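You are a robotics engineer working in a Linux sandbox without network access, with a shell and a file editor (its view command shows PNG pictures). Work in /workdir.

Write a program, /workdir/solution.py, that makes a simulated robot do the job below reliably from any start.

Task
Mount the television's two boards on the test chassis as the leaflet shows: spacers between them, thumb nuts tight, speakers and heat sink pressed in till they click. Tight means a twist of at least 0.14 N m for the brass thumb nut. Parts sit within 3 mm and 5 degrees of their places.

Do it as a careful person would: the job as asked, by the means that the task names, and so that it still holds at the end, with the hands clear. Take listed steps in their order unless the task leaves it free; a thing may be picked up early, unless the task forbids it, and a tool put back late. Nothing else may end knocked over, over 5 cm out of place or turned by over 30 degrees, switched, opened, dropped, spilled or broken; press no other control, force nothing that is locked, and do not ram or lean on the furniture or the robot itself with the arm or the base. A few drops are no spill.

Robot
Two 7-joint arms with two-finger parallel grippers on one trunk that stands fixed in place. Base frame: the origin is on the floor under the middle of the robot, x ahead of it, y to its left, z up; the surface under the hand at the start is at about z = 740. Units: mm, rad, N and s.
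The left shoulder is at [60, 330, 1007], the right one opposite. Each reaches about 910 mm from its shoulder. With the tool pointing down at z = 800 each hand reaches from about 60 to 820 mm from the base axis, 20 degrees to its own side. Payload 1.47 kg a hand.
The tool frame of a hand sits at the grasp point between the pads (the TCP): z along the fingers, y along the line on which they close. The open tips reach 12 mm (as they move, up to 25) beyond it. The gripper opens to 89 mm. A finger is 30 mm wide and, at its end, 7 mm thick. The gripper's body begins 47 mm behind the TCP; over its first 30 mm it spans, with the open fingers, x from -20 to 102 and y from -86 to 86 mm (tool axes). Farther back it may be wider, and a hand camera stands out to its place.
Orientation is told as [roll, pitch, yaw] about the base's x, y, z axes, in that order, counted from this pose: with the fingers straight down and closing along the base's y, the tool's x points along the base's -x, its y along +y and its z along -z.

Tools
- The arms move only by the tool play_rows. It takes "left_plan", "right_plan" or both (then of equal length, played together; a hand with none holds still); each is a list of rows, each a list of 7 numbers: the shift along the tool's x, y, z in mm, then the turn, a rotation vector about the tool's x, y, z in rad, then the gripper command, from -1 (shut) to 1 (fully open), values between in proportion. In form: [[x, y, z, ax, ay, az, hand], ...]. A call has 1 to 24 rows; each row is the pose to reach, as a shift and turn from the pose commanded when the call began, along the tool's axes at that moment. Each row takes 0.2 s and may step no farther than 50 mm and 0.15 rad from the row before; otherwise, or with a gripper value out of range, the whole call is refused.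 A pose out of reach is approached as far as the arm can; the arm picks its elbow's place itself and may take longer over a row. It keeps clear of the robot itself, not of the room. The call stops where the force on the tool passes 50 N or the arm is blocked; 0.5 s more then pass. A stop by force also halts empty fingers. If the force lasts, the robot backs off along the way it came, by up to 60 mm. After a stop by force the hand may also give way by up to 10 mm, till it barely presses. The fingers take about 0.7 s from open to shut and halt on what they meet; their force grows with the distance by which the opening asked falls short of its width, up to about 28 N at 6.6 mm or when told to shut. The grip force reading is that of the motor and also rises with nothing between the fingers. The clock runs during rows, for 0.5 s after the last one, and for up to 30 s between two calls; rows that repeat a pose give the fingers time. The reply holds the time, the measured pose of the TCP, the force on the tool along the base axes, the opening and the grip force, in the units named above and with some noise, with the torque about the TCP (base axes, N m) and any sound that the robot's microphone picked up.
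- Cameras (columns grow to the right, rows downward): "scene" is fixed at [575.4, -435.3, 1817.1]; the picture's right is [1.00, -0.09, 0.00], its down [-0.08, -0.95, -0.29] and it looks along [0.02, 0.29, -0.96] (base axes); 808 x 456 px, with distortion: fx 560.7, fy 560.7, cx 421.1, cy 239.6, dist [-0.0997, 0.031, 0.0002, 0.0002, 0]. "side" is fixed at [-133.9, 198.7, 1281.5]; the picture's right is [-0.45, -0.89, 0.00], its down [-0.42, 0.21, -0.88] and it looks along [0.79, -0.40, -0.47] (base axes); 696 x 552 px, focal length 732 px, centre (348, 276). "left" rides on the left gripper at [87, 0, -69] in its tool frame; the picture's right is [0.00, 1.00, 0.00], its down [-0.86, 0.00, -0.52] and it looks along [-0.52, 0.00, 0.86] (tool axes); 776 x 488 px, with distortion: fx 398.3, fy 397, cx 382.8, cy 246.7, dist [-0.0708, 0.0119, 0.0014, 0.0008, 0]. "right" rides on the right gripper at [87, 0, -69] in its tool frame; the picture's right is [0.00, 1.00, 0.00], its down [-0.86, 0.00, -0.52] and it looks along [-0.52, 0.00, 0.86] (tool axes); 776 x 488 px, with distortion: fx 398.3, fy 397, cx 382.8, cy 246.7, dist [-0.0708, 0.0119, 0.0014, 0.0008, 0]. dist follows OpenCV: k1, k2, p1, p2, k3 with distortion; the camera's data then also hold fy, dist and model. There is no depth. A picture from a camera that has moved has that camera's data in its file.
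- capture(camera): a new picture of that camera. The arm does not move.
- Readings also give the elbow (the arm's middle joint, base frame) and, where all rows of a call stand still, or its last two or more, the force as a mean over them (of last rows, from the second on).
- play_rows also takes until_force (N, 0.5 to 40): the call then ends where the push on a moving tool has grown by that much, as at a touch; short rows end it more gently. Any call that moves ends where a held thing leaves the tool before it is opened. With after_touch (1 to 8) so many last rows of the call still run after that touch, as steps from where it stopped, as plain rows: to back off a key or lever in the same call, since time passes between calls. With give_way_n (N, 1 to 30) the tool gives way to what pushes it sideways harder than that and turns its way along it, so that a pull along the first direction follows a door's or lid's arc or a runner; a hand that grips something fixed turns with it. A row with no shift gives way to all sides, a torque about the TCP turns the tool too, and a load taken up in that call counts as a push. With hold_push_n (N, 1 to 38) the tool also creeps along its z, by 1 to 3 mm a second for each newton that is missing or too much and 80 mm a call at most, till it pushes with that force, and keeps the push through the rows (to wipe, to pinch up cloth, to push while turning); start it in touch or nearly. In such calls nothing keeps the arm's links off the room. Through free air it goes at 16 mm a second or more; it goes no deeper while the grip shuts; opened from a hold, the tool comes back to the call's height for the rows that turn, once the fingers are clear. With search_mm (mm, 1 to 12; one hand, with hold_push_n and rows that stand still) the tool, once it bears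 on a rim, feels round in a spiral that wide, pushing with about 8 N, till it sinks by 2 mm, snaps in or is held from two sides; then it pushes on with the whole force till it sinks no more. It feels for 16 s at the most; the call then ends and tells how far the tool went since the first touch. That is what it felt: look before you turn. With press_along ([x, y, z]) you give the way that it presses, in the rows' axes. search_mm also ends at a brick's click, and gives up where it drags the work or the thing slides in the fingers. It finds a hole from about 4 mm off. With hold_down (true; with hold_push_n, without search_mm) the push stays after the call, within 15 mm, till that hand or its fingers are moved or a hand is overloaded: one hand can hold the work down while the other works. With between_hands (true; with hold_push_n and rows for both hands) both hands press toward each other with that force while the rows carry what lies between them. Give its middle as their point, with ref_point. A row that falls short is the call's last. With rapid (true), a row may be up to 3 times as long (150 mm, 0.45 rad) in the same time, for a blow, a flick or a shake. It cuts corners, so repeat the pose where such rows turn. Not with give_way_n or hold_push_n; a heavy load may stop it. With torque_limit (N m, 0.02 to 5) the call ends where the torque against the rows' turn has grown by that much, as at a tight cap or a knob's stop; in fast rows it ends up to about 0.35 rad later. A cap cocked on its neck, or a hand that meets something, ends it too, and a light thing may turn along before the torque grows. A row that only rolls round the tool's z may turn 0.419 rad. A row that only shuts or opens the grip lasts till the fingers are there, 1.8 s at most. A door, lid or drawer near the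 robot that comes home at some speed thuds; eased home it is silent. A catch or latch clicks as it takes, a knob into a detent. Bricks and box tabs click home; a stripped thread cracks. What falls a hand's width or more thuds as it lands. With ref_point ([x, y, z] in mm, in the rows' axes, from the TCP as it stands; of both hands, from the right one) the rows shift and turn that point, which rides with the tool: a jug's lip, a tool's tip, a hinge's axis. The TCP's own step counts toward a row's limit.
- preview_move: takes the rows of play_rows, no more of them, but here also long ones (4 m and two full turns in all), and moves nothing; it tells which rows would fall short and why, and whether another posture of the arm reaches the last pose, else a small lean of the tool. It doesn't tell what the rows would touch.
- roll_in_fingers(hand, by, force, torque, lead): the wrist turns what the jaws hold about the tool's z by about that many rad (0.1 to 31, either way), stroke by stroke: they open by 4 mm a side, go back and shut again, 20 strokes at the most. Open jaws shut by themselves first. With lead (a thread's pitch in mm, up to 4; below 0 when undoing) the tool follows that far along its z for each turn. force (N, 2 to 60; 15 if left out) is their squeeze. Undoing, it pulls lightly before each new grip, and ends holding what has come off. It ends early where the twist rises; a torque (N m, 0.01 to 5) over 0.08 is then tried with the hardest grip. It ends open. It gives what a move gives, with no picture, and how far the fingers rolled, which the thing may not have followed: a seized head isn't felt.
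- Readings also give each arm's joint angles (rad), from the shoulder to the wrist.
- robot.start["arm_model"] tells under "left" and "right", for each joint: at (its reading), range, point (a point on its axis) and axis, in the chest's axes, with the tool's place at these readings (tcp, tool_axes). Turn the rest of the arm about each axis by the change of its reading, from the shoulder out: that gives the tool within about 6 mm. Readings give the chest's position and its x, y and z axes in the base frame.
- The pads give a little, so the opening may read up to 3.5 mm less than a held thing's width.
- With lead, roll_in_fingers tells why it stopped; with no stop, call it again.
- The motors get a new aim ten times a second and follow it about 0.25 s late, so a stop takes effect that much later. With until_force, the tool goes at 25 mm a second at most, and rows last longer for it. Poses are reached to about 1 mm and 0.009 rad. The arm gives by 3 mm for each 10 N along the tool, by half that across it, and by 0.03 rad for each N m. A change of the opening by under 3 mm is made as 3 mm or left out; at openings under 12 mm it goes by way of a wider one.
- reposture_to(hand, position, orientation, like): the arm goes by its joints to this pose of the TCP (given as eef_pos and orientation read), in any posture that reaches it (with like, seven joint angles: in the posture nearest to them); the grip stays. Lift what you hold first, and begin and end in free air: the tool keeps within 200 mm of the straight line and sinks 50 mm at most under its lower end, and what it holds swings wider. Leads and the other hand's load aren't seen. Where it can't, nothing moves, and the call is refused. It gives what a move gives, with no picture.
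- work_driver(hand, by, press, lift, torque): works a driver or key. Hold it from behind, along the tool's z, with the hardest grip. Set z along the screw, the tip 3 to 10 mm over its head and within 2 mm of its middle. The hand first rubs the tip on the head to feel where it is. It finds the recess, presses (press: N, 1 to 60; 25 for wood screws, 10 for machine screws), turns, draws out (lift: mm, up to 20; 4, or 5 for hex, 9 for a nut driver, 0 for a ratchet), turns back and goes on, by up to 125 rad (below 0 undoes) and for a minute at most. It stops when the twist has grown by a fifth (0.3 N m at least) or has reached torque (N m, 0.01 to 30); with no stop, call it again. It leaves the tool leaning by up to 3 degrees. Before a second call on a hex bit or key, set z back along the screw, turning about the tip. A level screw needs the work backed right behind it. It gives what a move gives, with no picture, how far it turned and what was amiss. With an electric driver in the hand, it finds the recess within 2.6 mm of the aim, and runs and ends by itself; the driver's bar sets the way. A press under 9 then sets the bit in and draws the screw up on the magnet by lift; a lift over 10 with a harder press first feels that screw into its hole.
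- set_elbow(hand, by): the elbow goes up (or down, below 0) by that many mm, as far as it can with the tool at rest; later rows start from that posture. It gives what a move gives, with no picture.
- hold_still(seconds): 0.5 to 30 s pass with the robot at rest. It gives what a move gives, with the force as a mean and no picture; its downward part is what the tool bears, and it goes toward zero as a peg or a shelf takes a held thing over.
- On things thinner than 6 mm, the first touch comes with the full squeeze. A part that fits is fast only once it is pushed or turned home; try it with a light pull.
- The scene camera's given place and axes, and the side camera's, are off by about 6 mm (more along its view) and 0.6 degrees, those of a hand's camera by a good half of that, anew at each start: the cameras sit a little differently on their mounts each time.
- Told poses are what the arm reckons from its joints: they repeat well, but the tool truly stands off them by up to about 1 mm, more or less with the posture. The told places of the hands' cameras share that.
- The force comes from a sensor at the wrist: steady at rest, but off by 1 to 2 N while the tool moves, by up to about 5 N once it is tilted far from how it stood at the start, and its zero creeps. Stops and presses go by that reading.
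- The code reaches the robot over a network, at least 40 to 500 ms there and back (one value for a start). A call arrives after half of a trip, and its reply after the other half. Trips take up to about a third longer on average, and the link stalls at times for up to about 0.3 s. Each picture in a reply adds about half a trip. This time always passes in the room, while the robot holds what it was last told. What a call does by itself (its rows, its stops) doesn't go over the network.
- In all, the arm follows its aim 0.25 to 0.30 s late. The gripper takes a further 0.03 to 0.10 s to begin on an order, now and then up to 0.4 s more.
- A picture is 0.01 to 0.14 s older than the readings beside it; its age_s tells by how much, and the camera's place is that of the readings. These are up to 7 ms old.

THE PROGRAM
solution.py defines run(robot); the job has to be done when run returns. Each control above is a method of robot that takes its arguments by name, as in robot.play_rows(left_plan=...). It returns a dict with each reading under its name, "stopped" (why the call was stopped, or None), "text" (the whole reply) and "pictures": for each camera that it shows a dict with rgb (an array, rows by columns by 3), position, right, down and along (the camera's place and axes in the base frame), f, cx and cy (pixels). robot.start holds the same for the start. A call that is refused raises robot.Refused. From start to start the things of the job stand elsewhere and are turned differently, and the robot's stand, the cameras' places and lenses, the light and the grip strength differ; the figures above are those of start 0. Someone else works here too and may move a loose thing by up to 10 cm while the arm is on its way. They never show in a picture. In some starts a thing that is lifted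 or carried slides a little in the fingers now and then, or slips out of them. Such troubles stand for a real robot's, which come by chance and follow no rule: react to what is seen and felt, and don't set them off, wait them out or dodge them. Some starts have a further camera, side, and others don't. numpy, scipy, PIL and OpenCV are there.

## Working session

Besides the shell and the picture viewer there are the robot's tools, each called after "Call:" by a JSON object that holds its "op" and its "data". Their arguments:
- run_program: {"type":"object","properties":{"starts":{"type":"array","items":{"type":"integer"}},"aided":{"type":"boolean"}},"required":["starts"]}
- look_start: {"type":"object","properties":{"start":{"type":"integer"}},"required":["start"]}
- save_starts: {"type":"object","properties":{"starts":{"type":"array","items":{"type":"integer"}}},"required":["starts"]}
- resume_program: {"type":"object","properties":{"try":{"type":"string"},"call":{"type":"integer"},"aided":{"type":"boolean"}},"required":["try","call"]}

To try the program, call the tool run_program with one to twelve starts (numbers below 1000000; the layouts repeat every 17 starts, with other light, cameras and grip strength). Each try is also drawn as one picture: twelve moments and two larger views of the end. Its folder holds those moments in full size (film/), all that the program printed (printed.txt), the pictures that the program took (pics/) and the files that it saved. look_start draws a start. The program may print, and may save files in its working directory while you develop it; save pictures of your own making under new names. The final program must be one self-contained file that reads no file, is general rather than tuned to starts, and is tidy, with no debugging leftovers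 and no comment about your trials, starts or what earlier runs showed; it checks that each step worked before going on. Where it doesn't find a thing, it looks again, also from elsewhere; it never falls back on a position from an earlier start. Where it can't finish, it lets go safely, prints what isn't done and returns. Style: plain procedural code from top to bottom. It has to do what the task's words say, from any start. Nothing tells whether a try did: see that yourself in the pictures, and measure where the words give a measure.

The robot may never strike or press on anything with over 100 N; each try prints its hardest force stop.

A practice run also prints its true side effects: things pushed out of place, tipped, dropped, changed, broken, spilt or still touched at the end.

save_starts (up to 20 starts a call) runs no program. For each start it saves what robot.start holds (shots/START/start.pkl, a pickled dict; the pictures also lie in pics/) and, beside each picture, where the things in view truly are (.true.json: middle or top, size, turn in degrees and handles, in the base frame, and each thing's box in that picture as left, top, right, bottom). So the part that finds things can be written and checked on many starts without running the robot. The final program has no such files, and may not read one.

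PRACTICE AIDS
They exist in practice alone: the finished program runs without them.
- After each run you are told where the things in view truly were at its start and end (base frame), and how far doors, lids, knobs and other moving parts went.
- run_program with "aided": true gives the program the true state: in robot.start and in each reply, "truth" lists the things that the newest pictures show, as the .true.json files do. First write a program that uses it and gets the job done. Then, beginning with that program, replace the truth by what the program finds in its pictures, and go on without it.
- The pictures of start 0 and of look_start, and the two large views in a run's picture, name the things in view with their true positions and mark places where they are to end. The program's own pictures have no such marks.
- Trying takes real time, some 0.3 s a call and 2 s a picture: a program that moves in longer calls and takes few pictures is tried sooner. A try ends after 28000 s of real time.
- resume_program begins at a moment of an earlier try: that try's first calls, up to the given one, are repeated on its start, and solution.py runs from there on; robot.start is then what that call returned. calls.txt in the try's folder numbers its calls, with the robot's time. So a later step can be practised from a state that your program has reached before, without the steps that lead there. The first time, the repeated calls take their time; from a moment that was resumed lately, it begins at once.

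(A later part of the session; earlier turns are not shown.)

```bash
cd /workdir && cat src/a_head.py src/b_models.py src/c_geom.py
```

```text
"""Mount the television's two boards on the test chassis, in the order of the leaflet.

Lengths are in mm, angles in rad. A pose is a 4 x 4 matrix in the base frame. A thing's own
frame has its origin in the middle of its underside; on the chassis, the boards and their rest,
x runs along the chassis and y toward the two studs that stand closer together.
"""
import cv2
import numpy as np
from scipy.optimize import least_squares
from scipy.spatial.transform import Rotation

# ---------------------------------------------------------------- what the things look like

WOOD, BLUE, BROWN = (190, 155, 110), (120, 155, 185), (105, 72, 50)
STEEL, BLACK, GREY, WHITE = (190, 190, 185), (38, 38, 38), (120, 120, 120), (232, 228, 218)
ORANGE, GREEN, BRASS, YELLOW = (205, 110, 30), (45, 125, 70), (205, 160, 55), (220, 180, 50)

# Weights of red, green and blue that make the inside of an outline brighter than the outside.
LIGHT, DARK = (0.33, 0.33, 0.33), (-0.33, -0.33, -0.33)
REDDER, BLUER, GREENER = (1, 0, 0), (0, 0, 1), (-1, 1, 0)
COOLER, WARMER = (-0.8, 0, 1), (0.8, 0, -1)
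ANY = (0, 0, 0)

STUDS = [(-72, -47), (-72, 47), (58, 47), (72, -47)]
SEATS = [(-122, 0), (122, 0)]
CHIP = (4, 28)
PEGS = [(x, y, 0) for x in (-46, 46) for y in (-50, 0, 50)]

# Heights above the underside of the chassis, of the signal board and of the boards' rest.
PLATE, CLIP_RIM, COLLAR, SPACER_FOOT, SPACER_TOP = 9, 15, 17, 19, 45
NUT_FOOT, THREAD_TOP, STUD_TIP = 47, 52, 62
CHIP_TOP, BRACKET_RIM = 4, 8
RIB_TOP = 20
ON_REST = (0, 73, RIB_TOP)


def box(x, y, width, depth):
    return np.array([[-1, -1], [1, -1], [1, 1], [-1, 1]]) * [width / 2, depth / 2] + [x, y]


def oval(x, y, width, depth=None, corners=32):
    angles = np.arange(corners) * 2 * np.pi / corners
    return np.c_[x + width / 2 * np.cos(angles), y + (depth or width) / 2 * np.sin(angles)]


def outline(corners, low, high, weights, step=4.0):
    """Edge points of an upright prism: rows of x, y, low z, high z, outward normal, weights."""
    rows = []
    for a, b in zip(corners, np.roll(corners, -1, axis=0)):
        length = np.linalg.norm(b - a)
        count = max(1, int(length / step))
        normal = np.array([b[1] - a[1], a[0] - b[0]]) / length
        rows += [[*(a + (b - a) * (i + 0.5) / count), low, high, *normal, *weights]
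                 for i in range(count)]
    return np.array(rows)


def clip_corners(x, way):
    half = np.array([[20.5, 18.4], [20.5, 48.6], [-20.5, 48.6], [-20.5, 18.4],
                     [-18, 18.4], [-18, 46], [18, 46], [18, 18.4]])
    return half * way + [x, 0]


def grip(x, y, low, side, width, opening, tilt=0.0):
    """Where a thing is gripped: the place, the height of the fingertips above its underside, the
    bearing of the hand's camera, its width there, the opening to come with and the least tilt."""
    return dict(x=x, y=y, low=low, side=side, width=width, opening=opening, tilt=tilt)


def model(name, size, level, scale, turn, ground, paint, edges, hold=None):
    """A thing: its size, the height and pixels per mm of its drawing, the turn after which it
    looks the same (0 if it is round), what it lies on, its drawing, its edges and its grip."""
    return dict(name=name, size=np.array(size, float), level=level, scale=scale, turn=turn,
                ground=ground, paint=paint, edges=np.vstack(edges), grip=hold, parts=[])


def is_large(thing):
    return thing["size"][0] > 100


def with_part(base, part, seat):
    """The model of a thing that bears another at a seat (x, y, z). A board has play there, so
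    its edges don't count toward those of the whole."""
    covered = np.all(np.abs(base["edges"][:, :2] - seat[:2]) < part["size"][:2] / 2 + 4, axis=1)
    paint = [(corners + seat[:2], colour) for corners, colour in part["paint"]]
    whole = dict(base, edges=base["edges"][~covered], paint=base["paint"] + paint,
                 parts=base["parts"] + [(part, seat)])
    if is_large(part):
        return dict(whole, level=seat[2] + part["level"], turn=part["turn"])
    return dict(whole, edges=np.vstack([whole["edges"], part["edges"] + np.r_[seat, seat[2], np.zeros(5)]]))


CLIPS = [clip_corners(x, way) for x, _ in SEATS for way in (1, -1)]
CHASSIS = model("chassis", (300, 150, PLATE), PLATE, 0.5, np.pi, [WOOD],
                [(box(0, 0, 300, 150), STEEL)] + [(clip, BLACK) for clip in CLIPS],
                [outline(box(0, 0, 298, 148), 8.7, 8.7, COOLER, 5)]
                + [outline(clip, 9.4, 14.9, DARK, 3) for clip in CLIPS])

RINGS = [(oval(x, y, 14), WHITE) for x, y in STUDS] + [(oval(x, y, 6), BLACK) for x, y in STUDS]
RING_EDGES = [outline(oval(x, y, 14), 2, 2, BLUER) for x, y in STUDS]
SUPPLY = model("supply board", (170, 120, 2), 4, 0.5, 2 * np.pi, [BROWN],
               [(box(0, 0, 170, 120), ORANGE), (box(0, 0, 15, 90), WHITE),
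                (box(-46, 2, 28, 26), YELLOW), (oval(46, 6, 21), GREY)] + RINGS,
               RING_EDGES + [outline(box(0, 0, 170, 120), 2, 2, WARMER, 8)],
               grip(0, 0, 5, np.pi / 2, 15, 25, 0.4))
SIGNAL = model("signal board", (170, 120, 2), 4, 0.5, 2 * np.pi, [BROWN],
               [(box(0, 0, 170, 120), GREEN), (box(0, -16, 74, 14), BLACK),
                (box(*CHIP, 30, 30), BLACK), (box(*CHIP, 14, 14), STEEL),
                (box(-78, 14, 14, 15), WHITE), (box(-78, -10, 14, 15), WHITE),
                (box(42, -45, 16, 18), STEEL)] + RINGS,
               RING_EDGES + [outline(box(0, 0, 170, 120), 2, 2, GREENER, 8)],
               grip(-10, -16, 5, 0, 14, 25, 0.4))
RIBS = [box(x, y, 9.2, 89) for x in (-40, 40) for y in (-73.2, 73.2)]
REST = model("board rest", (200, 290, 8), 8, 0.5, np.pi, [WOOD],
             [(box(0, 0, 200, 290), BROWN)],
             [outline(box(0, 0, 200, 290), 0, 7.2, DARK, 5)] + [outline(rib, 19.2, 19.2, ANY, 8) for rib in RIBS],
             grip(-40, -88, 11, np.pi / 2, 10, 30, 0.2))
PARTS_BOARD = model("parts board", (140, 270, 8), 8, 0.3, np.pi, [WOOD],
                    [(box(0, 0, 140, 270), BLUE)],
                    [outline(box(0, 0, 140, 270), 0, 8, COOLER, 5)])

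SPEAKER = model("speaker", (34, 90, 22), 22, 1.0, np.pi, [BLUE, WOOD],
                [(box(0, 0, 34, 90), BLACK), (oval(0, 0, 29, 76), GREY)],
                [outline(oval(0, 0, 29.2, 75.5, 64), 22.9, 22.9, LIGHT),
                 outline(box(0, 0, 33.3, 89.2), 1.8, 20.5, DARK)],
                grip(0, 0, 7, np.pi / 2, 34, 46, 0.2))
SPACER = model("spacer", (13, 13, 26), 26, 2.0, 0, [BLUE, WOOD],
               [(oval(0, 0, 13), WHITE), (oval(0, 0, 6), BLACK)],
               [outline(oval(0, 0, 13.3), 26, 26, LIGHT), outline(oval(0, 0, 6, corners=20), 26, 26, DARK)],
               grip(0, 0, 11, np.pi / 2, 13, 24))
NUT = model("thumb nut", (20, 20, 13), 13, 1.5, 0, [BLUE, WOOD],
            [(oval(0, 0, 20), BRASS), (oval(0, 0, 5.4), BLACK)],
            [outline(oval(0, 0, 20), 13, 13, ANY), outline(oval(0, 0, 20), 3, 13, ANY),
             outline(oval(0, 0, 5.4, corners=20), 13, 13, DARK)],
            grip(0, 0, 3.5, np.pi / 2, 20, 30))
FINS = [box(x, 0, 1.9, 28) for x in np.linspace(-13.05, 13.05, 7)]
HEAT_SINK = model("heat sink", (28, 28, 16), 16, 2.0, np.pi, [BLUE, WOOD],
                  [(box(0, 0, 28, 28), (70, 70, 68))] + [(fin, STEEL) for fin in FINS],
                  [outline(fin, 16, 16, REDDER, 7) for fin in FINS] + [outline(box(0, 0, 28, 28), 0, 16, ANY, 2)],
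                  grip(0, 0, 6, np.pi / 2, 28, 38))

# ---------------------------------------------------------------- geometry

def frame(x=0.0, y=0.0, z=0.0, yaw=0.0):
    return displacement([x, y, z, 0, 0, yaw])


def displacement(six):
    """The pose of a shift and a rotation vector."""
    pose = np.eye(4)
    pose[:3, 3] = six[:3]
    pose[:3, :3] = Rotation.from_rotvec(six[3:]).as_matrix()
    return pose


def difference(a, b):
    """Shift and rotation vector from pose a to pose b, in the axes of a."""
    step = np.linalg.inv(a) @ b
    return np.r_[step[:3, 3], Rotation.from_matrix(step[:3, :3]).as_rotvec()]


def apply(pose, points):
    return np.asarray(points, float) @ pose[:3, :3].T + pose[:3, 3]


def yaw_of(pose):
    return np.arctan2(pose[1, 0], pose[0, 0])


def wrap(angle):
    return (angle + np.pi) % (2 * np.pi) - np.pi


def raised(pose, by):
    return frame(z=by) @ pose


def apart(a, b):
    """Level distance between two poses."""
    return np.linalg.norm(a[:2, 3] - b[:2, 3])
```

```bash
cd /workdir && cat src/d_vision.py
```

```text
# ---------------------------------------------------------------- vision

def make_view(picture):
    """A picture with its camera's pose, lens and the mask of its usable pixels."""
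    camera = np.eye(4)
    camera[:3] = np.c_[picture["right"], picture["down"], picture["along"], picture["position"]]
    rgb = cv2.GaussianBlur(np.asarray(picture["rgb"], np.float32), (0, 0), 0.7)
    return dict(rgb=rgb, camera=camera, usable=np.ones(rgb.shape[:2], np.float32),
                focal=np.array([picture["f"], picture.get("fy", picture["f"])]),
                centre=np.array([picture["cx"], picture["cy"]]),
                dist=np.array(picture.get("dist", np.zeros(5)), float))


def project(view, points, camera=None):
    """Pixels of points; those far outside the field of view land outside the picture."""
    local = apply(np.linalg.inv(view["camera"] if camera is None else camera), points)
    x, y = np.clip(local[..., :2] / np.maximum(local[..., 2:], 1.0), -1.5, 1.5).T
    k1, k2, p1, p2, k3 = view["dist"]
    r2 = x * x + y * y
    gain = 1 + r2 * (k1 + r2 * (k2 + r2 * k3))
    bent = np.array([x * gain + 2 * p1 * x * y + p2 * (r2 + 2 * x * x),
                     y * gain + 2 * p2 * x * y + p1 * (r2 + 2 * y * y)]).T
    return bent * view["focal"] + view["centre"]


def sample(image, pixels):
    pixels = pixels.astype(np.float32)
    return cv2.remap(image, pixels[..., 0], pixels[..., 1], cv2.INTER_LINEAR)


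def hide(view, points):
    """Mark the pixels behind the hull of these points as not usable."""
    hull = cv2.convexHull(project(view, points).round().astype(np.int32))
    cv2.fillConvexPoly(view["usable"], hull, 0)
    cv2.polylines(view["usable"], [hull], True, 0, 2)


def hide_fingers(view, gap):
    tip = tip_length(gap)
    for side in (-1, 1):
        for section in ([(0, 7, 0), (0, 11, 10), (0, 13, 40)], [(0, 20, 45), (0, 24, 56), (0, 40, 72)]):
            hide(view, apply(view["tool"], [[x, side * (gap / 2 + y), tip - back] for inner, outer, back in section
                                            for y in (inner, outer) for x in (-15, 15)]))


def hide_thing(view, thing, pose):
    hide(view, apply(pose, lattice([-0.5, 0.5], [-0.5, 0.5], [0, 1]) * thing["size"]))


def tip_length(gap):
    """How far the fingertips stand beyond the TCP at an opening."""
    return np.interp(gap, [0, 20, 45, 70, 89], [24.3, 25.0, 23.6, 18.8, 12.5])


def colour_features(rgb):
    """Brightness and two hues, on which light and colour cast act mostly as offsets."""
    red, green, blue = np.moveaxis(rgb, -1, 0)
    total = red + green + blue + 40
    return np.dstack([np.log(total), 3 * (red - blue) / total,
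                      3 * (2 * green - red - blue) / total]).astype(np.float32)


def drawing(thing, ground):
    """The thing seen from above on a ground colour, as colour features."""
    fine = 4 * thing["scale"]
    width, depth = 2 * np.ceil((thing["size"][:2] * 0.53 + 2) * thing["scale"]).astype(int) + 1
    image = np.full((4 * depth, 4 * width, 3), ground, np.float32)
    for corners, colour in thing["paint"]:
        pixels = corners * fine + [2 * width - 0.5, 2 * depth - 0.5]
        cv2.fillPoly(image, [(pixels * 16).round().astype(np.int32)], colour, shift=4)
    image = cv2.resize(image, (width, depth), interpolation=cv2.INTER_AREA)
    return colour_features(cv2.GaussianBlur(image, (0, 0), 0.9))


def match_drawing(view, thing, around, radius, yaw_range=np.pi, most=1):
    """The poses within a radius of another, on its level, where the picture is most like the
    thing's drawing, as (likeness, pose), best first."""
    scale, diagonal = thing["scale"], np.linalg.norm(thing["size"][:2])
    half = int((radius + 0.55 * diagonal + 4) * scale)
    steps = np.arange(-half, half + 1) / scale
    grid = np.dstack([*np.meshgrid(steps, steps), np.full((len(steps),) * 2, thing["level"])])
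    pixels = project(view, apply(around, grid))
    seen = sample(view["usable"], pixels) > 0.99
    if seen.sum() < 0.5 * thing["size"][0] * thing["size"][1] * scale ** 2:
        return []
    top = colour_features(sample(view["rgb"], pixels))
    top[~seen] = np.median(top[seen], axis=0)
    drawings = [drawing(thing, ground) for ground in thing["ground"]]
    yaw_range = min(yaw_range, thing["turn"] / 2)
    best = np.full(top.shape[:2], -1.0, np.float32)
    best_yaw = np.zeros_like(best)
    for yaw in np.linspace(-yaw_range, yaw_range, 2 * int(np.ceil(yaw_range / 0.07)) + 1):
        turn = cv2.getRotationMatrix2D((half, half), np.degrees(yaw), 1)
        turned = cv2.warpAffine(top, turn, best.shape, borderMode=cv2.BORDER_REPLICATE)
        likeness = np.max([cv2.matchTemplate(turned, d, cv2.TM_CCOEFF_NORMED) for d in drawings], axis=0)
        likeness = np.pad(likeness, [(n // 2, n // 2) for n in drawings[0].shape[:2]])
        likeness = cv2.warpAffine(likeness, turn, best.shape, flags=cv2.INTER_LINEAR | cv2.WARP_INVERSE_MAP)
        best_yaw[likeness > best] = yaw
        best = np.maximum(best, likeness)
    best[~seen | (np.hypot(grid[..., 0], grid[..., 1]) > radius)] = -1
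    found = []
    while len(found) < most and best.max() > 0.3:
        row, column = np.unravel_index(best.argmax(), best.shape)
        found.append((best[row, column], around @ frame(steps[column], steps[row], 0, best_yaw[row, column])))
        cv2.circle(best, (int(column), int(row)), int(0.8 * thing["size"][:2].min() * scale), -1, -1)
    return found


def edge_points(view, edges, pose, camera):
    """A thing's edge points as the camera sees them, their pixels and the way across them."""
    eye = apply(np.linalg.inv(pose), camera[:3, 3])
    facing = np.sum((eye[:2] - edges[:, :2]) * edges[:, 4:6], axis=1) > 0
    points = np.c_[edges[:, :2], np.where(facing, edges[:, 2], edges[:, 3])]
    tangents = np.c_[-edges[:, 5], edges[:, 4], np.zeros(len(edges))]
    pixels = project(view, apply(pose, points), camera)
    along = project(view, apply(pose, points + 0.2 * tangents), camera) - pixels
    along /= np.linalg.norm(along, axis=1, keepdims=True) + 1e-9
    return points, pixels, along[:, ::-1] * [-1, 1]


def strength(steps, edges):
    """How well steps of colour (..., edge point, 3) are what the edge points expect."""
    weights = edges[:, 6:9]
    return np.where(weights.any(axis=1), np.sum(steps * weights, axis=-1), 0.6 * np.linalg.norm(steps, axis=-1))


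def sweep_edges(view, edges, pose, shifts, turns):
    """Of a pose turned and shifted in each of these ways, the one whose edges show best."""
    best = (-1.0, pose)
    for turn in turns:
        turned = pose @ displacement([0, 0, 0, *turn])
        points, _, across = edge_points(view, edges, turned, view["camera"])
        pixels = project(view, apply(turned, points) + (shifts @ pose[:3, :3].T)[:, None])
        over, along = (sample(view["rgb"], pixels - way) - sample(view["rgb"], pixels + way)
                       for way in (1.5 * across, 1.5 * across[:, ::-1] * [-1, 1]))
        clear = strength(over, edges) - 0.6 * np.linalg.norm(along, axis=-1)
        seen = sample(view["usable"], pixels) > 0.99
        scores = np.sum(seen * np.clip(clear / (np.abs(clear) + 10), -0.2, 1), axis=1) / (seen.sum(axis=1) + 10)
        if scores.max() > best[0]:
            best = (scores.max(), pose @ displacement([*shifts[scores.argmax()], *turn]))
    return best[1]


def find_edges(view, edges, pose, camera, reach):
    """For a thing's edge points in view: the point, the pixel of the strongest fitting edge
    within reach, the direction across it, and whether there was such an edge."""
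    points, pixels, across = edge_points(view, edges, pose, camera)
    offsets = np.arange(-reach - 1, reach + 1.1, 0.5)
    lines = pixels + offsets[:, None, None] * across
    profile = sum(sample(view["rgb"], lines + k * across[:, ::-1] * [-1, 1]) for k in (-1, 0, 1)) / 3
    slope = strength(profile[:-2] - profile[2:], edges).T
    inner = slope[:, 1:-1]
    peaks = (inner >= slope[:, :-2]) & (inner > slope[:, 2:])
    index = np.argmax(inner * peaks * np.exp(-0.5 * (offsets[2:-2] / reach) ** 2), axis=1)
    before, peak, after = (slope[np.arange(len(edges)), index + k] for k in (0, 1, 2))
    found = (peak > 2.5) & (peak >= before) & (peak > after)
    offset = offsets[index + 2] + 0.25 * (before - after) / np.minimum(before - 2 * peak + after, -1e-3)
    seen = sample(view["usable"], pixels + np.array([-2.0, 0, 2.0])[:, None, None] * across).min(axis=0) > 0.99
    return points[seen], (pixels + offset[:, None] * across)[seen], across[seen], found[seen]


def fit_edges(views, edges, pose, freedom, reaches=(6, 3, 2), camera_freedom=np.zeros(6)):
    """Fit a pose, and if freed a correction of the camera's mount, to the edges in the views.

    The freedoms are the spreads to expect in the three shifts and turns, 0 for fixed. Returns
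    the pose, the correction, the share of visible edge points that fit and their number."""
    spread = np.r_[freedom, camera_freedom]
    free = spread > 0

    def unpack(values):
        full = np.zeros(12)
        full[free] = values * spread[free]
        return pose @ displacement(full[:6]), displacement(full[6:])

    def misses(values, matches):
        fitted, mount = unpack(values)
        return np.concatenate([
            np.sum((project(view, apply(fitted, points), view["camera"] @ mount) - pixels) * across, axis=1)[found]
            for view, (points, pixels, across, found) in zip(views, matches)])

    values = np.zeros(free.sum())
    for reach in reaches:
        fitted, mount = unpack(values)
        matches = [find_edges(view, edges, fitted, view["camera"] @ mount, reach) for view in views]
        soft = max(0.4, reach / 5)

        def cost(values):
            miss = misses(values, matches) / soft
            return np.r_[np.sign(miss) * np.sqrt(np.log1p(miss ** 2)), 0.7 * values]

        values = least_squares(cost, values, max_nfev=15).x
    good = int(np.sum(np.abs(misses(values, matches)) < 1.3))
    return *unpack(values), good / max(1, sum(len(match[0]) for match in matches)), good


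def lattice(*axes):
    """All points whose coordinates are taken from these lists."""
    return np.stack(np.meshgrid(*axes), axis=-1).reshape(-1, len(axes)).astype(float)


def edges_in_sight(view, thing, pose):
    """The edge points of a thing that no board on it hides."""
    edges, eye = thing["edges"], apply(np.linalg.inv(pose), view["camera"][:3, 3])
    for part, seat in thing["parts"]:
        if is_large(part):
            share = (seat[2] - edges[:, 3:4]) / (eye[2] - edges[:, 3:4])
            off = np.abs(edges[:, :2] + share * (eye[:2] - edges[:, :2]) - seat[:2])
            edges = edges[(share[:, 0] < 0) | np.any(off > part["size"][:2] / 2 + 4, axis=1)]
    return edges


def measure(view, thing, guess, within=7.0, give=0.0):
    """The pose of a thing that lies near a guess, or None if its edges aren't there. It stays
    on the guess's level, unless `give` says how far that may be off."""
    steps = np.linspace(-within, within, 21)
    turns = np.linspace(-0.1, 0.1, 5 + 2 * int(thing["size"].max() / 40)) if thing["turn"] else [0]
    edges = edges_in_sight(view, thing, guess)
    pose = sweep_edges(view, edges, guess, lattice(steps, steps, [0]), lattice([0], [0], turns))
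    freedom = [2, 2, give, 0, 0, 0.05 * bool(thing["turn"])]
    pose, _, share, count = fit_edges([view], edges, pose, freedom, (6, 4, 2, 2) if give else (4, 2, 2))
    return pose if share > 0.55 and count > min(0.3 * len(edges), 50) else None


def measure_freely(views, thing, guess):
    """The pose of a thing that may lie higher or lower than it seemed in the first view, and
    askew; or None if its edges aren't there."""
    ray = apply(guess, [0, 0, thing["level"]]) - views[0]["camera"][:3, 3]
    lean = 0.15 * (thing["size"].max() > 50)
    freedom = [3, 3, 4, lean, lean, 0.05 * bool(thing["turn"])]
    reaches = (14, 10, 6, 4, 2, 2) if is_large(thing) else (6, 4, 2, 2)
    fits = [fit_edges(views, thing["edges"], frame(*(ray * height / ray[2])) @ guess, freedom, reaches)
            for height in np.arange(-12, 41, 4.0)]
    pose, _, share, count = max(fits, key=lambda fit: fit[3])
    return pose if share > 0.7 and count > min(0.3 * len(thing["edges"]), 50) * len(views) else None
```

```bash
cd /workdir && cat src/e_motion.py src/f_find.py
```

```text
# ---------------------------------------------------------------- the arms

ARM_LENGTH, WRIST_BACK, WRIST_OFFSET = 648.0, 247.0, 76.0
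FINGER_HALF_WIDTH = 15.0
SHUT = 0.0
TABLE = 740.0
TRAVEL_HEIGHT = 125.0
LEFT_TOOL = "left the tool"


class Trouble(Exception):
    """A step can't be done."""


class Slip(Trouble):
    """The held thing has left the fingers."""


def make_rig(robot):
    """Everything that is known about the robot, to be passed from step to step."""
    start = robot.start
    chest = np.array(start["chest position"], float)
    rig = dict(robot=robot, now=start, aim={}, opening={}, shoulder={}, bases={}, heard="", held=None,
               table=TABLE)
    for hand in ("left", "right"):
        rig["aim"][hand] = tool_pose(rig, hand)
        rig["opening"][hand] = start[hand + "_finger_gap"]
        rig["shoulder"][hand] = chest + start["arm_model"][hand]["point"][0]
    rig["told_mount"] = np.linalg.inv(tool_pose(rig)) @ make_view(start["pictures"]["right"])["camera"]
    rig["correction"] = np.eye(4)
    return rig


def tool_pose(rig, hand="right"):
    pose = frame(*rig["now"][hand + "_eef_pos"])
    turn = Rotation.from_euler("xyz", rig["now"][hand + "_orientation"]).as_matrix()
    pose[:3, :3] = turn @ np.diag([-1.0, 1.0, -1.0])
    return pose


def finger_gap(rig, hand="right"):
    return rig["now"][hand + "_finger_gap"]


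def tool_frame(point, side, tilt=0.0):
    """The tool at a point with its camera toward the bearing `side` and its fingers pointing
    down, swung toward that side by `tilt`."""
    return frame(*point, side) @ displacement([0, 0, 0, 0, -tilt, 0]) @ np.diag([1.0, -1.0, -1.0, 1.0])


def bearing(rig, point, hand="right"):
    x, y = np.asarray(point)[:2] - rig["shoulder"][hand][:2]
    return np.arctan2(y, x)


def spare_reach(rig, tool, hand="right"):
    """How far the arm is from being stretched at a pose of the tool."""
    back = tool[:3, 3] - WRIST_BACK * tool[:3, 2] - rig["shoulder"][hand]
    along = back @ tool[:3, 2]
    return ARM_LENGTH - np.hypot(along, np.linalg.norm(back - along * tool[:3, 2]) - WRIST_OFFSET)


def in_reach(rig, tool):
    """Whether the right arm reaches a pose, also at the height at which it travels."""
    above = raised(tool, max(0.0, rig["table"] + TRAVEL_HEIGHT - tool[2, 3]))
    return min(spare_reach(rig, tool), spare_reach(rig, above)) > 10


def command(rig, control, **arguments):
    reply = getattr(rig["robot"], control)(**arguments)
    rig["now"] = reply
    rig["heard"] += str(reply.get("heard", ""))
    return reply


def play(rig, poses, hand="right", **options):
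    """Lead the tool through poses, a row each. Returns why it was stopped, or None."""
    grip = float(np.interp(rig["opening"][hand], [0, 21.5, 44.8, 88.8], [-1, -0.5, 0, 1]))
    for first in range(0, len(poses), 24):
        part = poses[first:first + 24]
        rows = [[*map(float, difference(rig["aim"][hand], pose)), grip] for pose in part]
        stopped = command(rig, "play_rows", **{hand + "_plan": rows}, **options)["stopped"]
        trust = 1.0 if stopped else 0.5
        rig["aim"][hand] = part[-1] @ displacement(trust * difference(part[-1], tool_pose(rig, hand)))
        if stopped and LEFT_TOOL in stopped and rig["held"]:
            raise Slip("a part slipped out of the fingers")
        if stopped:
            return stopped
    return None


def swing_and_side(tool):
    """A tool's orientation as its swing from pointing down and the bearing of its camera."""
    axis = np.cross([0, 0, -1.0], tool[:3, 2])
    swing = axis / (np.linalg.norm(axis) + 1e-12) * np.arccos(np.clip(-tool[2, 2], -1, 1))
    x, y, _ = Rotation.from_rotvec(-swing).apply(tool[:3, 0].copy())
    return swing, np.arctan2(y, x)


def path_to(rig, goal, hand, step):
    """Poses on the straight line to a goal, turning the way that keeps the wrist in its range."""
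    start = rig["aim"][hand]
    (swing_0, side_0), (swing_1, side_1) = swing_and_side(start), swing_and_side(goal)
    turn = wrap(side_1 - side_0)
    if abs(turn) > 0.5:
        wound = rig["now"][hand + "_joint angles"][6] * (-1 if hand == "right" else 1)
        sweep = bearing(rig, goal[:3, 3], hand) - bearing(rig, start[:3, 3], hand)
        turn = wrap(wound + turn - sweep) - wound + sweep
    angle = np.hypot(turn, np.linalg.norm(swing_1 - swing_0))
    count = max(1, int(np.ceil(max(np.linalg.norm(goal[:3, 3] - start[:3, 3]) / step, angle / 0.12))))
    return [displacement([*(start[:3, 3] + t * (goal[:3, 3] - start[:3, 3])), *(swing_0 + t * (swing_1 - swing_0))])
            @ tool_frame((0, 0, 0), side_0 + t * turn) for t in np.arange(1, count + 1) / count]


def move(rig, goal, hand="right", step=35.0):
    """Go through free air to a pose and see that the tool got there."""
    for slack in (1.0, 1.3, 2.0, 4.0):
        stopped = play(rig, path_to(rig, goal, hand, step), hand)
        miss = difference(goal, tool_pose(rig, hand)) / slack
        if not stopped and np.linalg.norm(miss[:3]) < 1.5 and np.linalg.norm(miss[3:]) < 0.02:
            return
        if stopped and LEFT_TOOL not in stopped:
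            raise Trouble(f"the {hand} arm was stopped on its way: {stopped}")
        rig["aim"][hand] = tool_pose(rig, hand)
    raise Trouble(f"the {hand} arm can't reach {goal[:3, 3].round()}")


def feel(rig, goal, force, hand="right", step=2.5):
    """Go slowly toward a pose; returns whether something was touched on the way."""
    return bool(play(rig, path_to(rig, goal, hand, step), hand, until_force=force))


def rise(rig, height, hand="right"):
    """Go straight up until the TCP is at least that high."""
    aim = rig["aim"][hand]
    if aim[2, 3] < height - 1:
        move(rig, raised(aim, height - aim[2, 3]), hand, step=20)


def travel(rig, goal, hand="right"):
    """Go to a pose over the top of everything on the bench."""
    height, step = rig["table"] + TRAVEL_HEIGHT, 25 if rig["held"] else 35
    if apart(rig["aim"][hand], goal) > 12 or np.linalg.norm(difference(rig["aim"][hand], goal)[3:]) > 0.2:
        rise(rig, height, hand)
        if goal[2, 3] < height - 1:
            move(rig, raised(goal, height - goal[2, 3]), hand, step)
    move(rig, goal, hand, step if goal[2, 3] >= height - 1 else 15)


def set_fingers(rig, opening, hand="right"):
    if opening != rig["opening"][hand]:
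        rig["opening"][hand] = opening
        play(rig, [rig["aim"][hand]], hand)


def look(rig):
    """A view from the right hand's camera."""
    view = rig["view"] = make_view(rig["robot"].capture(camera="right")["pictures"]["right"])
    view["tool"] = view["camera"] @ np.linalg.inv(rig["told_mount"])
    view["camera"] = view["camera"] @ rig["correction"]
    hide_fingers(view, finger_gap(rig))
    return view


# ---------------------------------------------------------------- finding things

def look_at(rig, point, distance, side=None, tilt=0.3):
    """A view of a point that lies so far ahead of the fingers, or None if that is out of reach."""
    side = bearing(rig, point) if side is None else side
    for tilt in np.arange(tilt, 1.0, 0.05):
        tool = tool_frame(point, side, tilt) @ frame(z=-distance)
        if in_reach(rig, tool) and tool[0, 3] > 250:
            travel(rig, tool)
            view = look(rig)
            if rig["held"]:
                hide_thing(view, rig["held"]["thing"], view["tool"] @ rig["held"]["pose"])
            return view
    return None


def place_of(rig, base):
    return rig["bases"][base][1]


def note_place(rig, base, pose):
    """Keep in mind that a base now lies at a pose, as level and as high as before."""
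    thing, before = rig["bases"][base]
    rig["bases"][base] = thing, frame(*pose[:2, 3], before[2, 3], yaw_of(pose))


def surface_height(rig, point):
    """The height of what lies uppermost at a place on the bench."""
    height = rig["table"]
    for base, pose in rig["bases"].values():
        local = apply(np.linalg.inv(pose), point)
        for thing, seat in [(base, (0, 0, 0))] + base["parts"]:
            if thing["size"].max() > 50 and np.all(np.abs(local - seat)[:2] < thing["size"][:2] / 2):
                height = max(height, pose[2, 3] + seat[2] + thing["size"][2])
    return height


def on_surface(rig, view, thing, pose):
    """A part's pose moved along the line of sight until the part stands on what lies there."""
    ray = apply(pose, [0, 0, thing["level"]]) - view["camera"][:3, 3]
    for height in rig["table"] + np.arange(60.0, -1, -1):
        point = pose[:3, 3] + ray * (height - pose[2, 3]) / ray[2]
        if surface_height(rig, point) > height - 0.5:
            break
    return frame(*point[:2], surface_height(rig, point), yaw_of(pose))


def is_mounted(rig, thing, pose):
    """Whether a pose is that of a part which is already in its place on the chassis."""
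    chassis, place = rig["bases"]["chassis"]
    return any(part is thing and apart(place @ frame(*seat), pose) < 25 for part, seat in chassis["parts"])


def turned_away(rig, thing, pose):
    """Of the poses in which a thing looks the same, the one whose y points away from the arm."""
    off = wrap(bearing(rig, pose[:3, 3]) + 0.3 - np.pi / 2 - yaw_of(pose))
    return pose @ frame(yaw=thing["turn"] * np.round(off / thing["turn"]) if thing["turn"] else off)


def spots_around(rig, spots, spacing):
    """Places to search: these first, then the bench within reach, outward from the first."""
    xs, ys = np.arange(350, 900, spacing), np.arange(-700, 400, spacing)
    others = [frame(x, y, spots[0][2, 3]) for x, y in lattice(xs, ys)
              if np.hypot(*([x, y] - rig["shoulder"]["right"][:2])) < 850]
    return spots + sorted(others, key=lambda spot: apart(spot, spots[0]))


def find(rig, thing, spots):
    """The pose of a thing, looked for at these spots and then all over the bench."""
    large = is_large(thing)
    distance, radius = (250, 260) if large else (150, 130)
    for spot in spots_around(rig, spots, radius):
        view = look_at(rig, apply(spot, [0, 0, thing["level"]]), distance)
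        for likeness, guess in match_drawing(view, thing, spot, radius, most=6) if view else []:
            guess = guess if large else on_surface(rig, view, thing, guess)
            pose = measure(view, thing, guess, within=12 if large else 7, give=3 * large)
            if pose is None and likeness > 0.45 and thing["size"].max() > 50:
                pose = measure_freely([view], thing, guess)
            if pose is not None and (large or not is_mounted(rig, thing, pose)):
                return turned_away(rig, thing, pose)
    raise Trouble(f"no {thing['name']} is to be found")


def confirm(rig, base, view):
    """Whether a view shows a base near where it was; its place is brought up to date."""
    seen = measure(view, *rig["bases"][base], within=10)
    if seen is not None:
        note_place(rig, base, seen)
    return seen is not None


def locate(rig, base, view=None):
    """The pose of a base, which may have been moved: from the given view if that shows it,
    else by looking for it."""
    if not (view and confirm(rig, base, view)):
        note_place(rig, base, find(rig, rig["bases"][base][0], [place_of(rig, base)]))
    return place_of(rig, base)
```

```bash
cd /workdir && cat src/g_handle.py src/h_job.py
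```

```text
# ---------------------------------------------------------------- handling things

def grip_pose(thing, pose, tilt):
    hold = thing["grip"]
    tip = hold["x"], hold["y"], hold["low"] + FINGER_HALF_WIDTH * np.sin(tilt)
    return pose @ tool_frame(tip, hold["side"], tilt) @ frame(z=-tip_length(hold["width"]))


def least_tilt(rig, thing, poses):
    """The least tilt of the tool with which the arm reaches a thing at all these poses."""
    for tilt in np.arange(thing["grip"]["tilt"], 1.0, 0.05):
        if all(in_reach(rig, grip_pose(thing, pose, tilt)) for pose in poses):
            return tilt
    return np.inf


def roomiest_turns(rig, thing, pose):
    """A round part's pose in several turns, first those with most room for the fingers."""
    others = [(point, 2.0) for point in apply(place_of(rig, "parts board"), PEGS)] if thing is NUT else []
    for kind, radius in ((SPACER, 6.5), (NUT, 10.0), (HEAT_SINK, 18.0)):
        others += [(other[:3, 3], radius) for likeness, other in match_drawing(rig["view"], kind, pose, 60, most=3)
                   if likeness > 0.6 and apart(other, pose) > 12]

    def merit(turn):
        turned = pose @ frame(yaw=turn)
        rooms = [10.0]
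        for point, radius in others:
            x, y, _ = np.abs(apply(np.linalg.inv(turned), point))
            past = np.array([abs(x - thing["grip"]["opening"] / 2 - 5) - 5, y - FINGER_HALF_WIDTH])
            rooms.append(np.linalg.norm(np.maximum(past, 0)) - radius)
        return min(rooms) - abs(turn) - 20 * least_tilt(rig, thing, [turned])

    return [pose @ frame(yaw=turn) for turn in sorted(np.linspace(-1.6, 1.6, 9), key=merit, reverse=True)]


def let_go(rig, thing):
    set_fingers(rig, thing["grip"]["opening"])
    rig["held"] = None
    rise(rig, rig["table"] + TRAVEL_HEIGHT)


def take_hold(rig, thing, spots, goal):
    """Find a thing and grip it so that it can be brought to a goal."""
    touches = 0
    for attempt in range(7):
        set_fingers(rig, thing["grip"]["opening"])
        pose = spots[0] if is_large(thing) and not attempt else find(rig, thing, spots)
        spots = [pose] + spots
        if not thing["turn"]:
            pose = roomiest_turns(rig, thing, pose)[touches]
        tilt = least_tilt(rig, thing, [pose, goal])
        if tilt == np.inf:
            raise Trouble(f"the {thing['name']} is out of reach")
        before = [rig["view"]] if attempt or not is_large(thing) else []
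        travel(rig, grip_pose(thing, pose @ frame(z=45), tilt))
        view = look(rig)
        seen = measure(view, thing, pose, give=1.0 * is_large(thing))
        if before and (seen is None or apart(seen, pose) > 2.5):
            seen = measure_freely(before + [view], thing, pose)
        if seen is None:
            continue
        pose = seen
        tool = grip_pose(thing, pose @ frame(z=2.0 * min(touches, 2)), tilt)
        move(rig, grip_pose(thing, pose @ frame(z=25), tilt), step=15)
        if feel(rig, tool, 6, step=4):
            touches += 1
        else:
            set_fingers(rig, SHUT)
            if abs(finger_gap(rig) - thing["grip"]["width"]) < 2.5:
                rig["held"] = dict(thing=thing, pose=np.linalg.inv(tool_pose(rig)) @ pose, origin=tool)
                return
        let_go(rig, thing)
    raise Trouble(f"the {thing['name']} can't be gripped")


def slide(rig, base, goal, handle, seat=(0, 0, 0)):
    """Draw a base over the bench to a goal, by a handle that sits at a seat on it."""
    for _ in range(4):
        if apart(place_of(rig, base), goal) < 15:
            return
        take_hold(rig, handle, [place_of(rig, base) @ frame(*seat)], goal @ frame(*seat))
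        held = rig["held"]["pose"] @ np.linalg.inv(frame(*seat))
        level = (tool_pose(rig) @ held)[2, 3]
        try:
            feel(rig, raised(goal, level - goal[2, 3]) @ np.linalg.inv(held), 25, step=5)
        except Slip:
            pass
        note_place(rig, base, tool_pose(rig) @ held)
        let_go(rig, handle)
        locate(rig, base, look(rig))
    raise Trouble(f"the {base} can't be slid to where it is needed")


def see_in_hand(rig, view):
    """Bring the held thing's pose up to date with whatever it has slid in the fingers."""
    thing = rig["held"]["thing"]
    shifts = apply(frame(yaw=thing["grip"]["side"]), lattice([0], np.arange(-1.5, 2, 0.5), np.arange(-12, 2.0)))
    pose = sweep_edges(view, thing["edges"], view["tool"] @ rig["held"]["pose"], shifts, [[0, 0, 0]])
    freedom = [2, 2, 3, 0.03, 0.03, 0.03] if thing["size"].max() > 50 else [0.7, 0.2, 2, 0, 0, 0]
    pose, _, share, _ = fit_edges([view], thing["edges"], pose, freedom)
    if share > 0.4:
        rig["held"]["pose"] = np.linalg.inv(view["tool"]) @ pose
    hide_thing(view, thing, view["tool"] @ rig["held"]["pose"])


def foot_height(rig, base):
    """How high the held thing's underside is above that of a base."""
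    return (tool_pose(rig) @ rig["held"]["pose"])[2, 3] - place_of(rig, base)[2, 3]


def lower(rig, base, level):
    """Lower the held thing until it touches something, slowly about the level where it should."""
    for above, force, step in ((3, 5, 4), (-3, 3, 0.7)):
        way = foot_height(rig, base) - level - above
        if way > 1 and feel(rig, raised(rig["aim"]["right"], -way), force, step=step):
            return True
    return False


def feel_for_opening(rig, width):
    """Feel round on a rim until the held thing sinks in."""
    down = [float(part) for part in -rig["aim"]["right"][2, :3]]
    play(rig, [rig["aim"]["right"]] * 3, hold_push_n=5, search_mm=width, press_along=down)
    rig["aim"]["right"] = tool_pose(rig)


def set_in(rig, base, seat, rim):
    """Carry the held thing over its seat on a base and lower it past the rim into it.
    Returns whether it went down to the seat."""
    def tool_at(level):
        return place_of(rig, base) @ frame(*seat[:2], level) @ np.linalg.inv(rig["held"]["pose"])

    def go_over():
        tool = tool_at(rim + 20)
        travel(rig, raised(tool, max(0.0, rig["table"] + TRAVEL_HEIGHT - tool[2, 3])))

    go_over()
    view = look(rig)
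    see_in_hand(rig, view)
    if not confirm(rig, base, view) and not is_large(rig["held"]["thing"]):
        locate(rig, base)
        go_over()
    move(rig, tool_at(rim + 10), step=15)
    if not (lower(rig, base, rim) or lower(rig, base, seat[2])):
        return False
    for _ in range(2):
        if foot_height(rig, base) > seat[2] + 1.5:
            feel_for_opening(rig, 4 if foot_height(rig, base) > rim - 2.5 else 2)
    return abs(foot_height(rig, base) - seat[2]) < 2.5


def put_back(rig):
    """Set what the hand holds down where it was taken from."""
    thing, tool = rig["held"]["thing"], rig["held"]["origin"]
    travel(rig, raised(tool, 30))
    feel(rig, raised(tool, -1), 4, step=2)
    let_go(rig, thing)


def press_in(rig, thing, base, seat):
    """Press a part that lies in its seat with the fingertips until it clicks."""
    place = locate(rig, base, look(rig)) @ frame(*seat)
    top = dict(thing, grip=dict(thing["grip"], low=thing["size"][2], width=thing["size"][0] - 14, tilt=0.0))
    tilt = least_tilt(rig, top, [place @ frame(y=15)])
    tool = grip_pose(top, place @ frame(y=FINGER_HALF_WIDTH * np.cos(tilt) * (tilt > 0)), tilt)
    set_fingers(rig, top["grip"]["width"])
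    travel(rig, raised(tool, 14))
    if feel(rig, raised(tool, -3), 4, step=1.5):
        touch = rig["aim"]["right"]
        for depth in np.arange(5.0, 14, 1.5):
            if rig["heard"] or rig["now"]["right_contact_force"][2] > 33:
                break
            play(rig, path_to(rig, raised(touch, -depth), "right", 1.5))
    rise(rig, rig["table"] + TRAVEL_HEIGHT)
    return bool(rig["heard"])


def screw_down(rig, thing, base, seat):
    """Turn a nut that rests on its stud's thread until it is tight."""
    tip = apply(locate(rig, base, look(rig)) @ frame(*seat), [0, 0, 7.5])
    tool = tool_frame(tip, bearing(rig, tip) + 1.05) @ frame(z=-tip_length(thing["grip"]["width"]))
    for _ in range(9):
        travel(rig, tool)
        reply = command(rig, "roll_in_fingers", hand="right", by=2 * np.pi, force=15, torque=0.2, lead=1.0)
        rig["aim"]["right"] = tool_pose(rig)
        if reply["stopped"]:
            break
    rise(rig, rig["table"] + TRAVEL_HEIGHT)
    return bool(reply["stopped"])


def sits(rig, thing, base, seat):
    """Whether the camera sees a part in its seat, from where it is or else from farther back."""
    whole = with_part(rig["bases"][base][0], thing, seat)
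    point = apply(place_of(rig, base), seat)
    for turn in (None, 0.0, 0.9):
        view = look(rig) if turn is None else look_at(rig, point, 130, bearing(rig, point) + turn, 0.2)
        pose = measure(view, whole, place_of(rig, base)) if view else None
        if pose is not None:
            seen = measure(view, thing, pose @ frame(*seat), within=2.5, give=1.5 * is_large(thing))
            if seen is not None and np.linalg.norm(seen[:3, 3] - apply(pose, seat)) < 2.5 + is_large(thing):
                rig["bases"][base] = whole, pose
                return True
    return False


def mount(rig, thing, spots, base, seat, rim, loose_level=None, fasten=None):
    """Fetch a part, set it in its seat on a base, fasten it and see that it sits."""
    loose_seat = (*seat[:2], loose_level or seat[2])
    for _ in range(5):
        try:
            take_hold(rig, thing, spots, place_of(rig, base) @ frame(*seat))
            move(rig, raised(rig["aim"]["right"], 20), step=5)
            rig["heard"] = ""
            if not any(set_in(rig, base, loose_seat, rim) for _ in range(3)):
                put_back(rig)
                locate(rig, base)
                continue
        except Slip:
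            spots = [frame(*tool_pose(rig)[:2, 3], spots[0][2, 3])] + spots
            let_go(rig, thing)
            continue
        let_go(rig, thing)
        if fasten and not fasten(rig, thing, base, seat):
            raise Trouble(f"a {thing['name']} can't be fastened")
        if sits(rig, thing, base, seat):
            return
        spots = [place_of(rig, base) @ frame(*seat)] + spots
    raise Trouble(f"a {thing['name']} can't be brought into its place")

# ---------------------------------------------------------------- the job

def park(rig, hand):
    outward = 70 if hand == "left" else -70
    goal = tool_frame(rig["shoulder"][hand] + [230, outward, 90], swing_and_side(rig["aim"][hand])[1])
    rise(rig, rig["table"] + 200, hand)
    move(rig, goal, hand)


def survey(rig):
    """Find the chassis, feel its height, calibrate the hand's camera on it and find the parts board."""
    park(rig, "left")
    chassis = find(rig, CHASSIS, [frame(600, -100, rig["table"])])
    set_fingers(rig, 12)
    tip = apply(chassis, [-25, -40, 0])
    tool = tool_frame([*tip[:2], rig["table"] + PLATE], bearing(rig, tip)) @ frame(z=-tip_length(12))
    travel(rig, raised(tool, 40))
    if not (feel(rig, raised(tool, 8), 5, step=3) or feel(rig, raised(tool, -25), 4, step=1)):
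        raise Trouble("the chassis can't be felt where it is seen")
    rig["table"] += tool_pose(rig)[2, 3] - tool[2, 3] - 0.4
    rise(rig, rig["table"] + TRAVEL_HEIGHT)
    set_fingers(rig, SPEAKER["grip"]["opening"])

    chassis = frame(*chassis[:2, 3], rig["table"], yaw_of(chassis))
    point = apply(chassis, [-35, -30, PLATE])
    views = [look_at(rig, point, distance, bearing(rig, point) + turn, tilt) for distance, turn, tilt in
             ((110, 0, 0), (160, -1.3, 0), (170, 0, 0.45), (160, 1.3, 0))]
    views = [view for view in views if view]
    chassis, rig["correction"], share, _ = fit_edges(views, CHASSIS["edges"], chassis, [10, 10, 0, 0, 0, 0.1],
                                                     (14, 8, 4, 2, 2), [4, 4, 6, 0.01, 0.01, 0.01])
    if share < 0.6:
        raise Trouble("the hand's camera can't be calibrated on the chassis")
    rig["bases"]["chassis"], rig["chassis home"] = (CHASSIS, chassis), chassis
    rig["bases"]["parts board"] = PARTS_BOARD, chassis @ frame(-260, 0)
    locate(rig, "parts board")


def on_parts_board(rig, y):
    return [place_of(rig, "parts board") @ frame(0, y, PARTS_BOARD["size"][2])]


def drawn_in(pose, way, reached, most):
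    """A pose drawn against the y of `way` by the least that makes it reached."""
    for pull in np.arange(0, most, 5.0):
        goal = frame(*(-pull * way[:3, 1])) @ pose
        if reached(goal):
            break
    return goal


def mount_speakers(rig):
    for x, y in SEATS:
        mount(rig, SPEAKER, on_parts_board(rig, 70), "chassis", (x, y, PLATE), CLIP_RIM, PLATE + 1, press_in)


def mount_supply_board(rig):
    pose = find(rig, SUPPLY, [rig["chassis home"] @ frame(310, -73, RIB_TOP)])
    rest = pose @ frame(0, 73)
    rig["bases"]["board rest"] = with_part(REST, SIGNAL, ON_REST), frame(*rest[:2, 3], rig["table"], yaw_of(rest))
    mount(rig, SUPPLY, [pose], "chassis", (0, 0, COLLAR), STUD_TIP)


def mount_spacers(rig):
    def studs_reached(pose):
        return all(in_reach(rig, tool_frame(apply(pose, [x, y + 18, STUD_TIP]), 0)) for x, y in STUDS)

    near = drawn_in(place_of(rig, "chassis"), place_of(rig, "parts board"), studs_reached, 140)
    slide(rig, "chassis", near, SUPPLY, (0, 0, COLLAR))
    for x, y in STUDS:
        mount(rig, SPACER, on_parts_board(rig, -40), "chassis", (x, y, SPACER_FOOT), STUD_TIP)


def mount_signal_board(rig):
    def board_reached(pose):
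        return least_tilt(rig, SIGNAL, [pose @ frame(*ON_REST) @ frame(y=15)]) < 0.65

    home = place_of(rig, "board rest")
    slide(rig, "board rest", drawn_in(home, home, board_reached, 105), rig["bases"]["board rest"][0])
    mount(rig, SIGNAL, [place_of(rig, "board rest") @ frame(*ON_REST)], "chassis", (0, 0, SPACER_TOP), STUD_TIP)
    rig["bases"]["board rest"] = REST, place_of(rig, "board rest")
    slide(rig, "board rest", home, REST)


def mount_nuts(rig):
    for x, y in STUDS:
        mount(rig, NUT, on_parts_board(rig, -70), "chassis", (x, y, NUT_FOOT), STUD_TIP, THREAD_TOP, screw_down)


def mount_heat_sink(rig):
    board = SIGNAL
    for x, y in STUDS:
        board = with_part(board, NUT, (x, y, NUT_FOOT - SPACER_TOP))
    rig["bases"]["signal board"] = board, place_of(rig, "chassis") @ frame(z=SPACER_TOP)
    mount(rig, HEAT_SINK, on_parts_board(rig, -20), "signal board", (*CHIP, CHIP_TOP), BRACKET_RIM,
          CHIP_TOP + 1, press_in)


def return_chassis(rig):
    slide(rig, "chassis", rig["chassis home"], rig["bases"]["signal board"][0], (0, 0, SPACER_TOP))


def run(robot):
    steps = [("find the chassis", survey),
             ("press the speakers into their clips", mount_speakers),
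             ("set the supply board on the studs", mount_supply_board),
             ("put the spacers on the studs", mount_spacers),
             ("set the signal board on the spacers", mount_signal_board),
             ("tighten the thumb nuts", mount_nuts),
             ("press the heat sink onto its chip", mount_heat_sink),
             ("slide the chassis back to its place", return_chassis)]
    rig = make_rig(robot)
    for number, (words, step) in enumerate(steps):
        try:
            step(rig)
        except (Trouble, robot.Refused) as trouble:
            print(f"Stopped, since {trouble}. Not done: " + "; ".join(words for words, _ in steps[number:]))
            break
        print("Done:", words)
    try:
        if rig["held"]:
            put_back(rig)
        park(rig, "right")
    except (Trouble, robot.Refused) as trouble:
        print(f"The hand isn't parked, since {trouble}")
```

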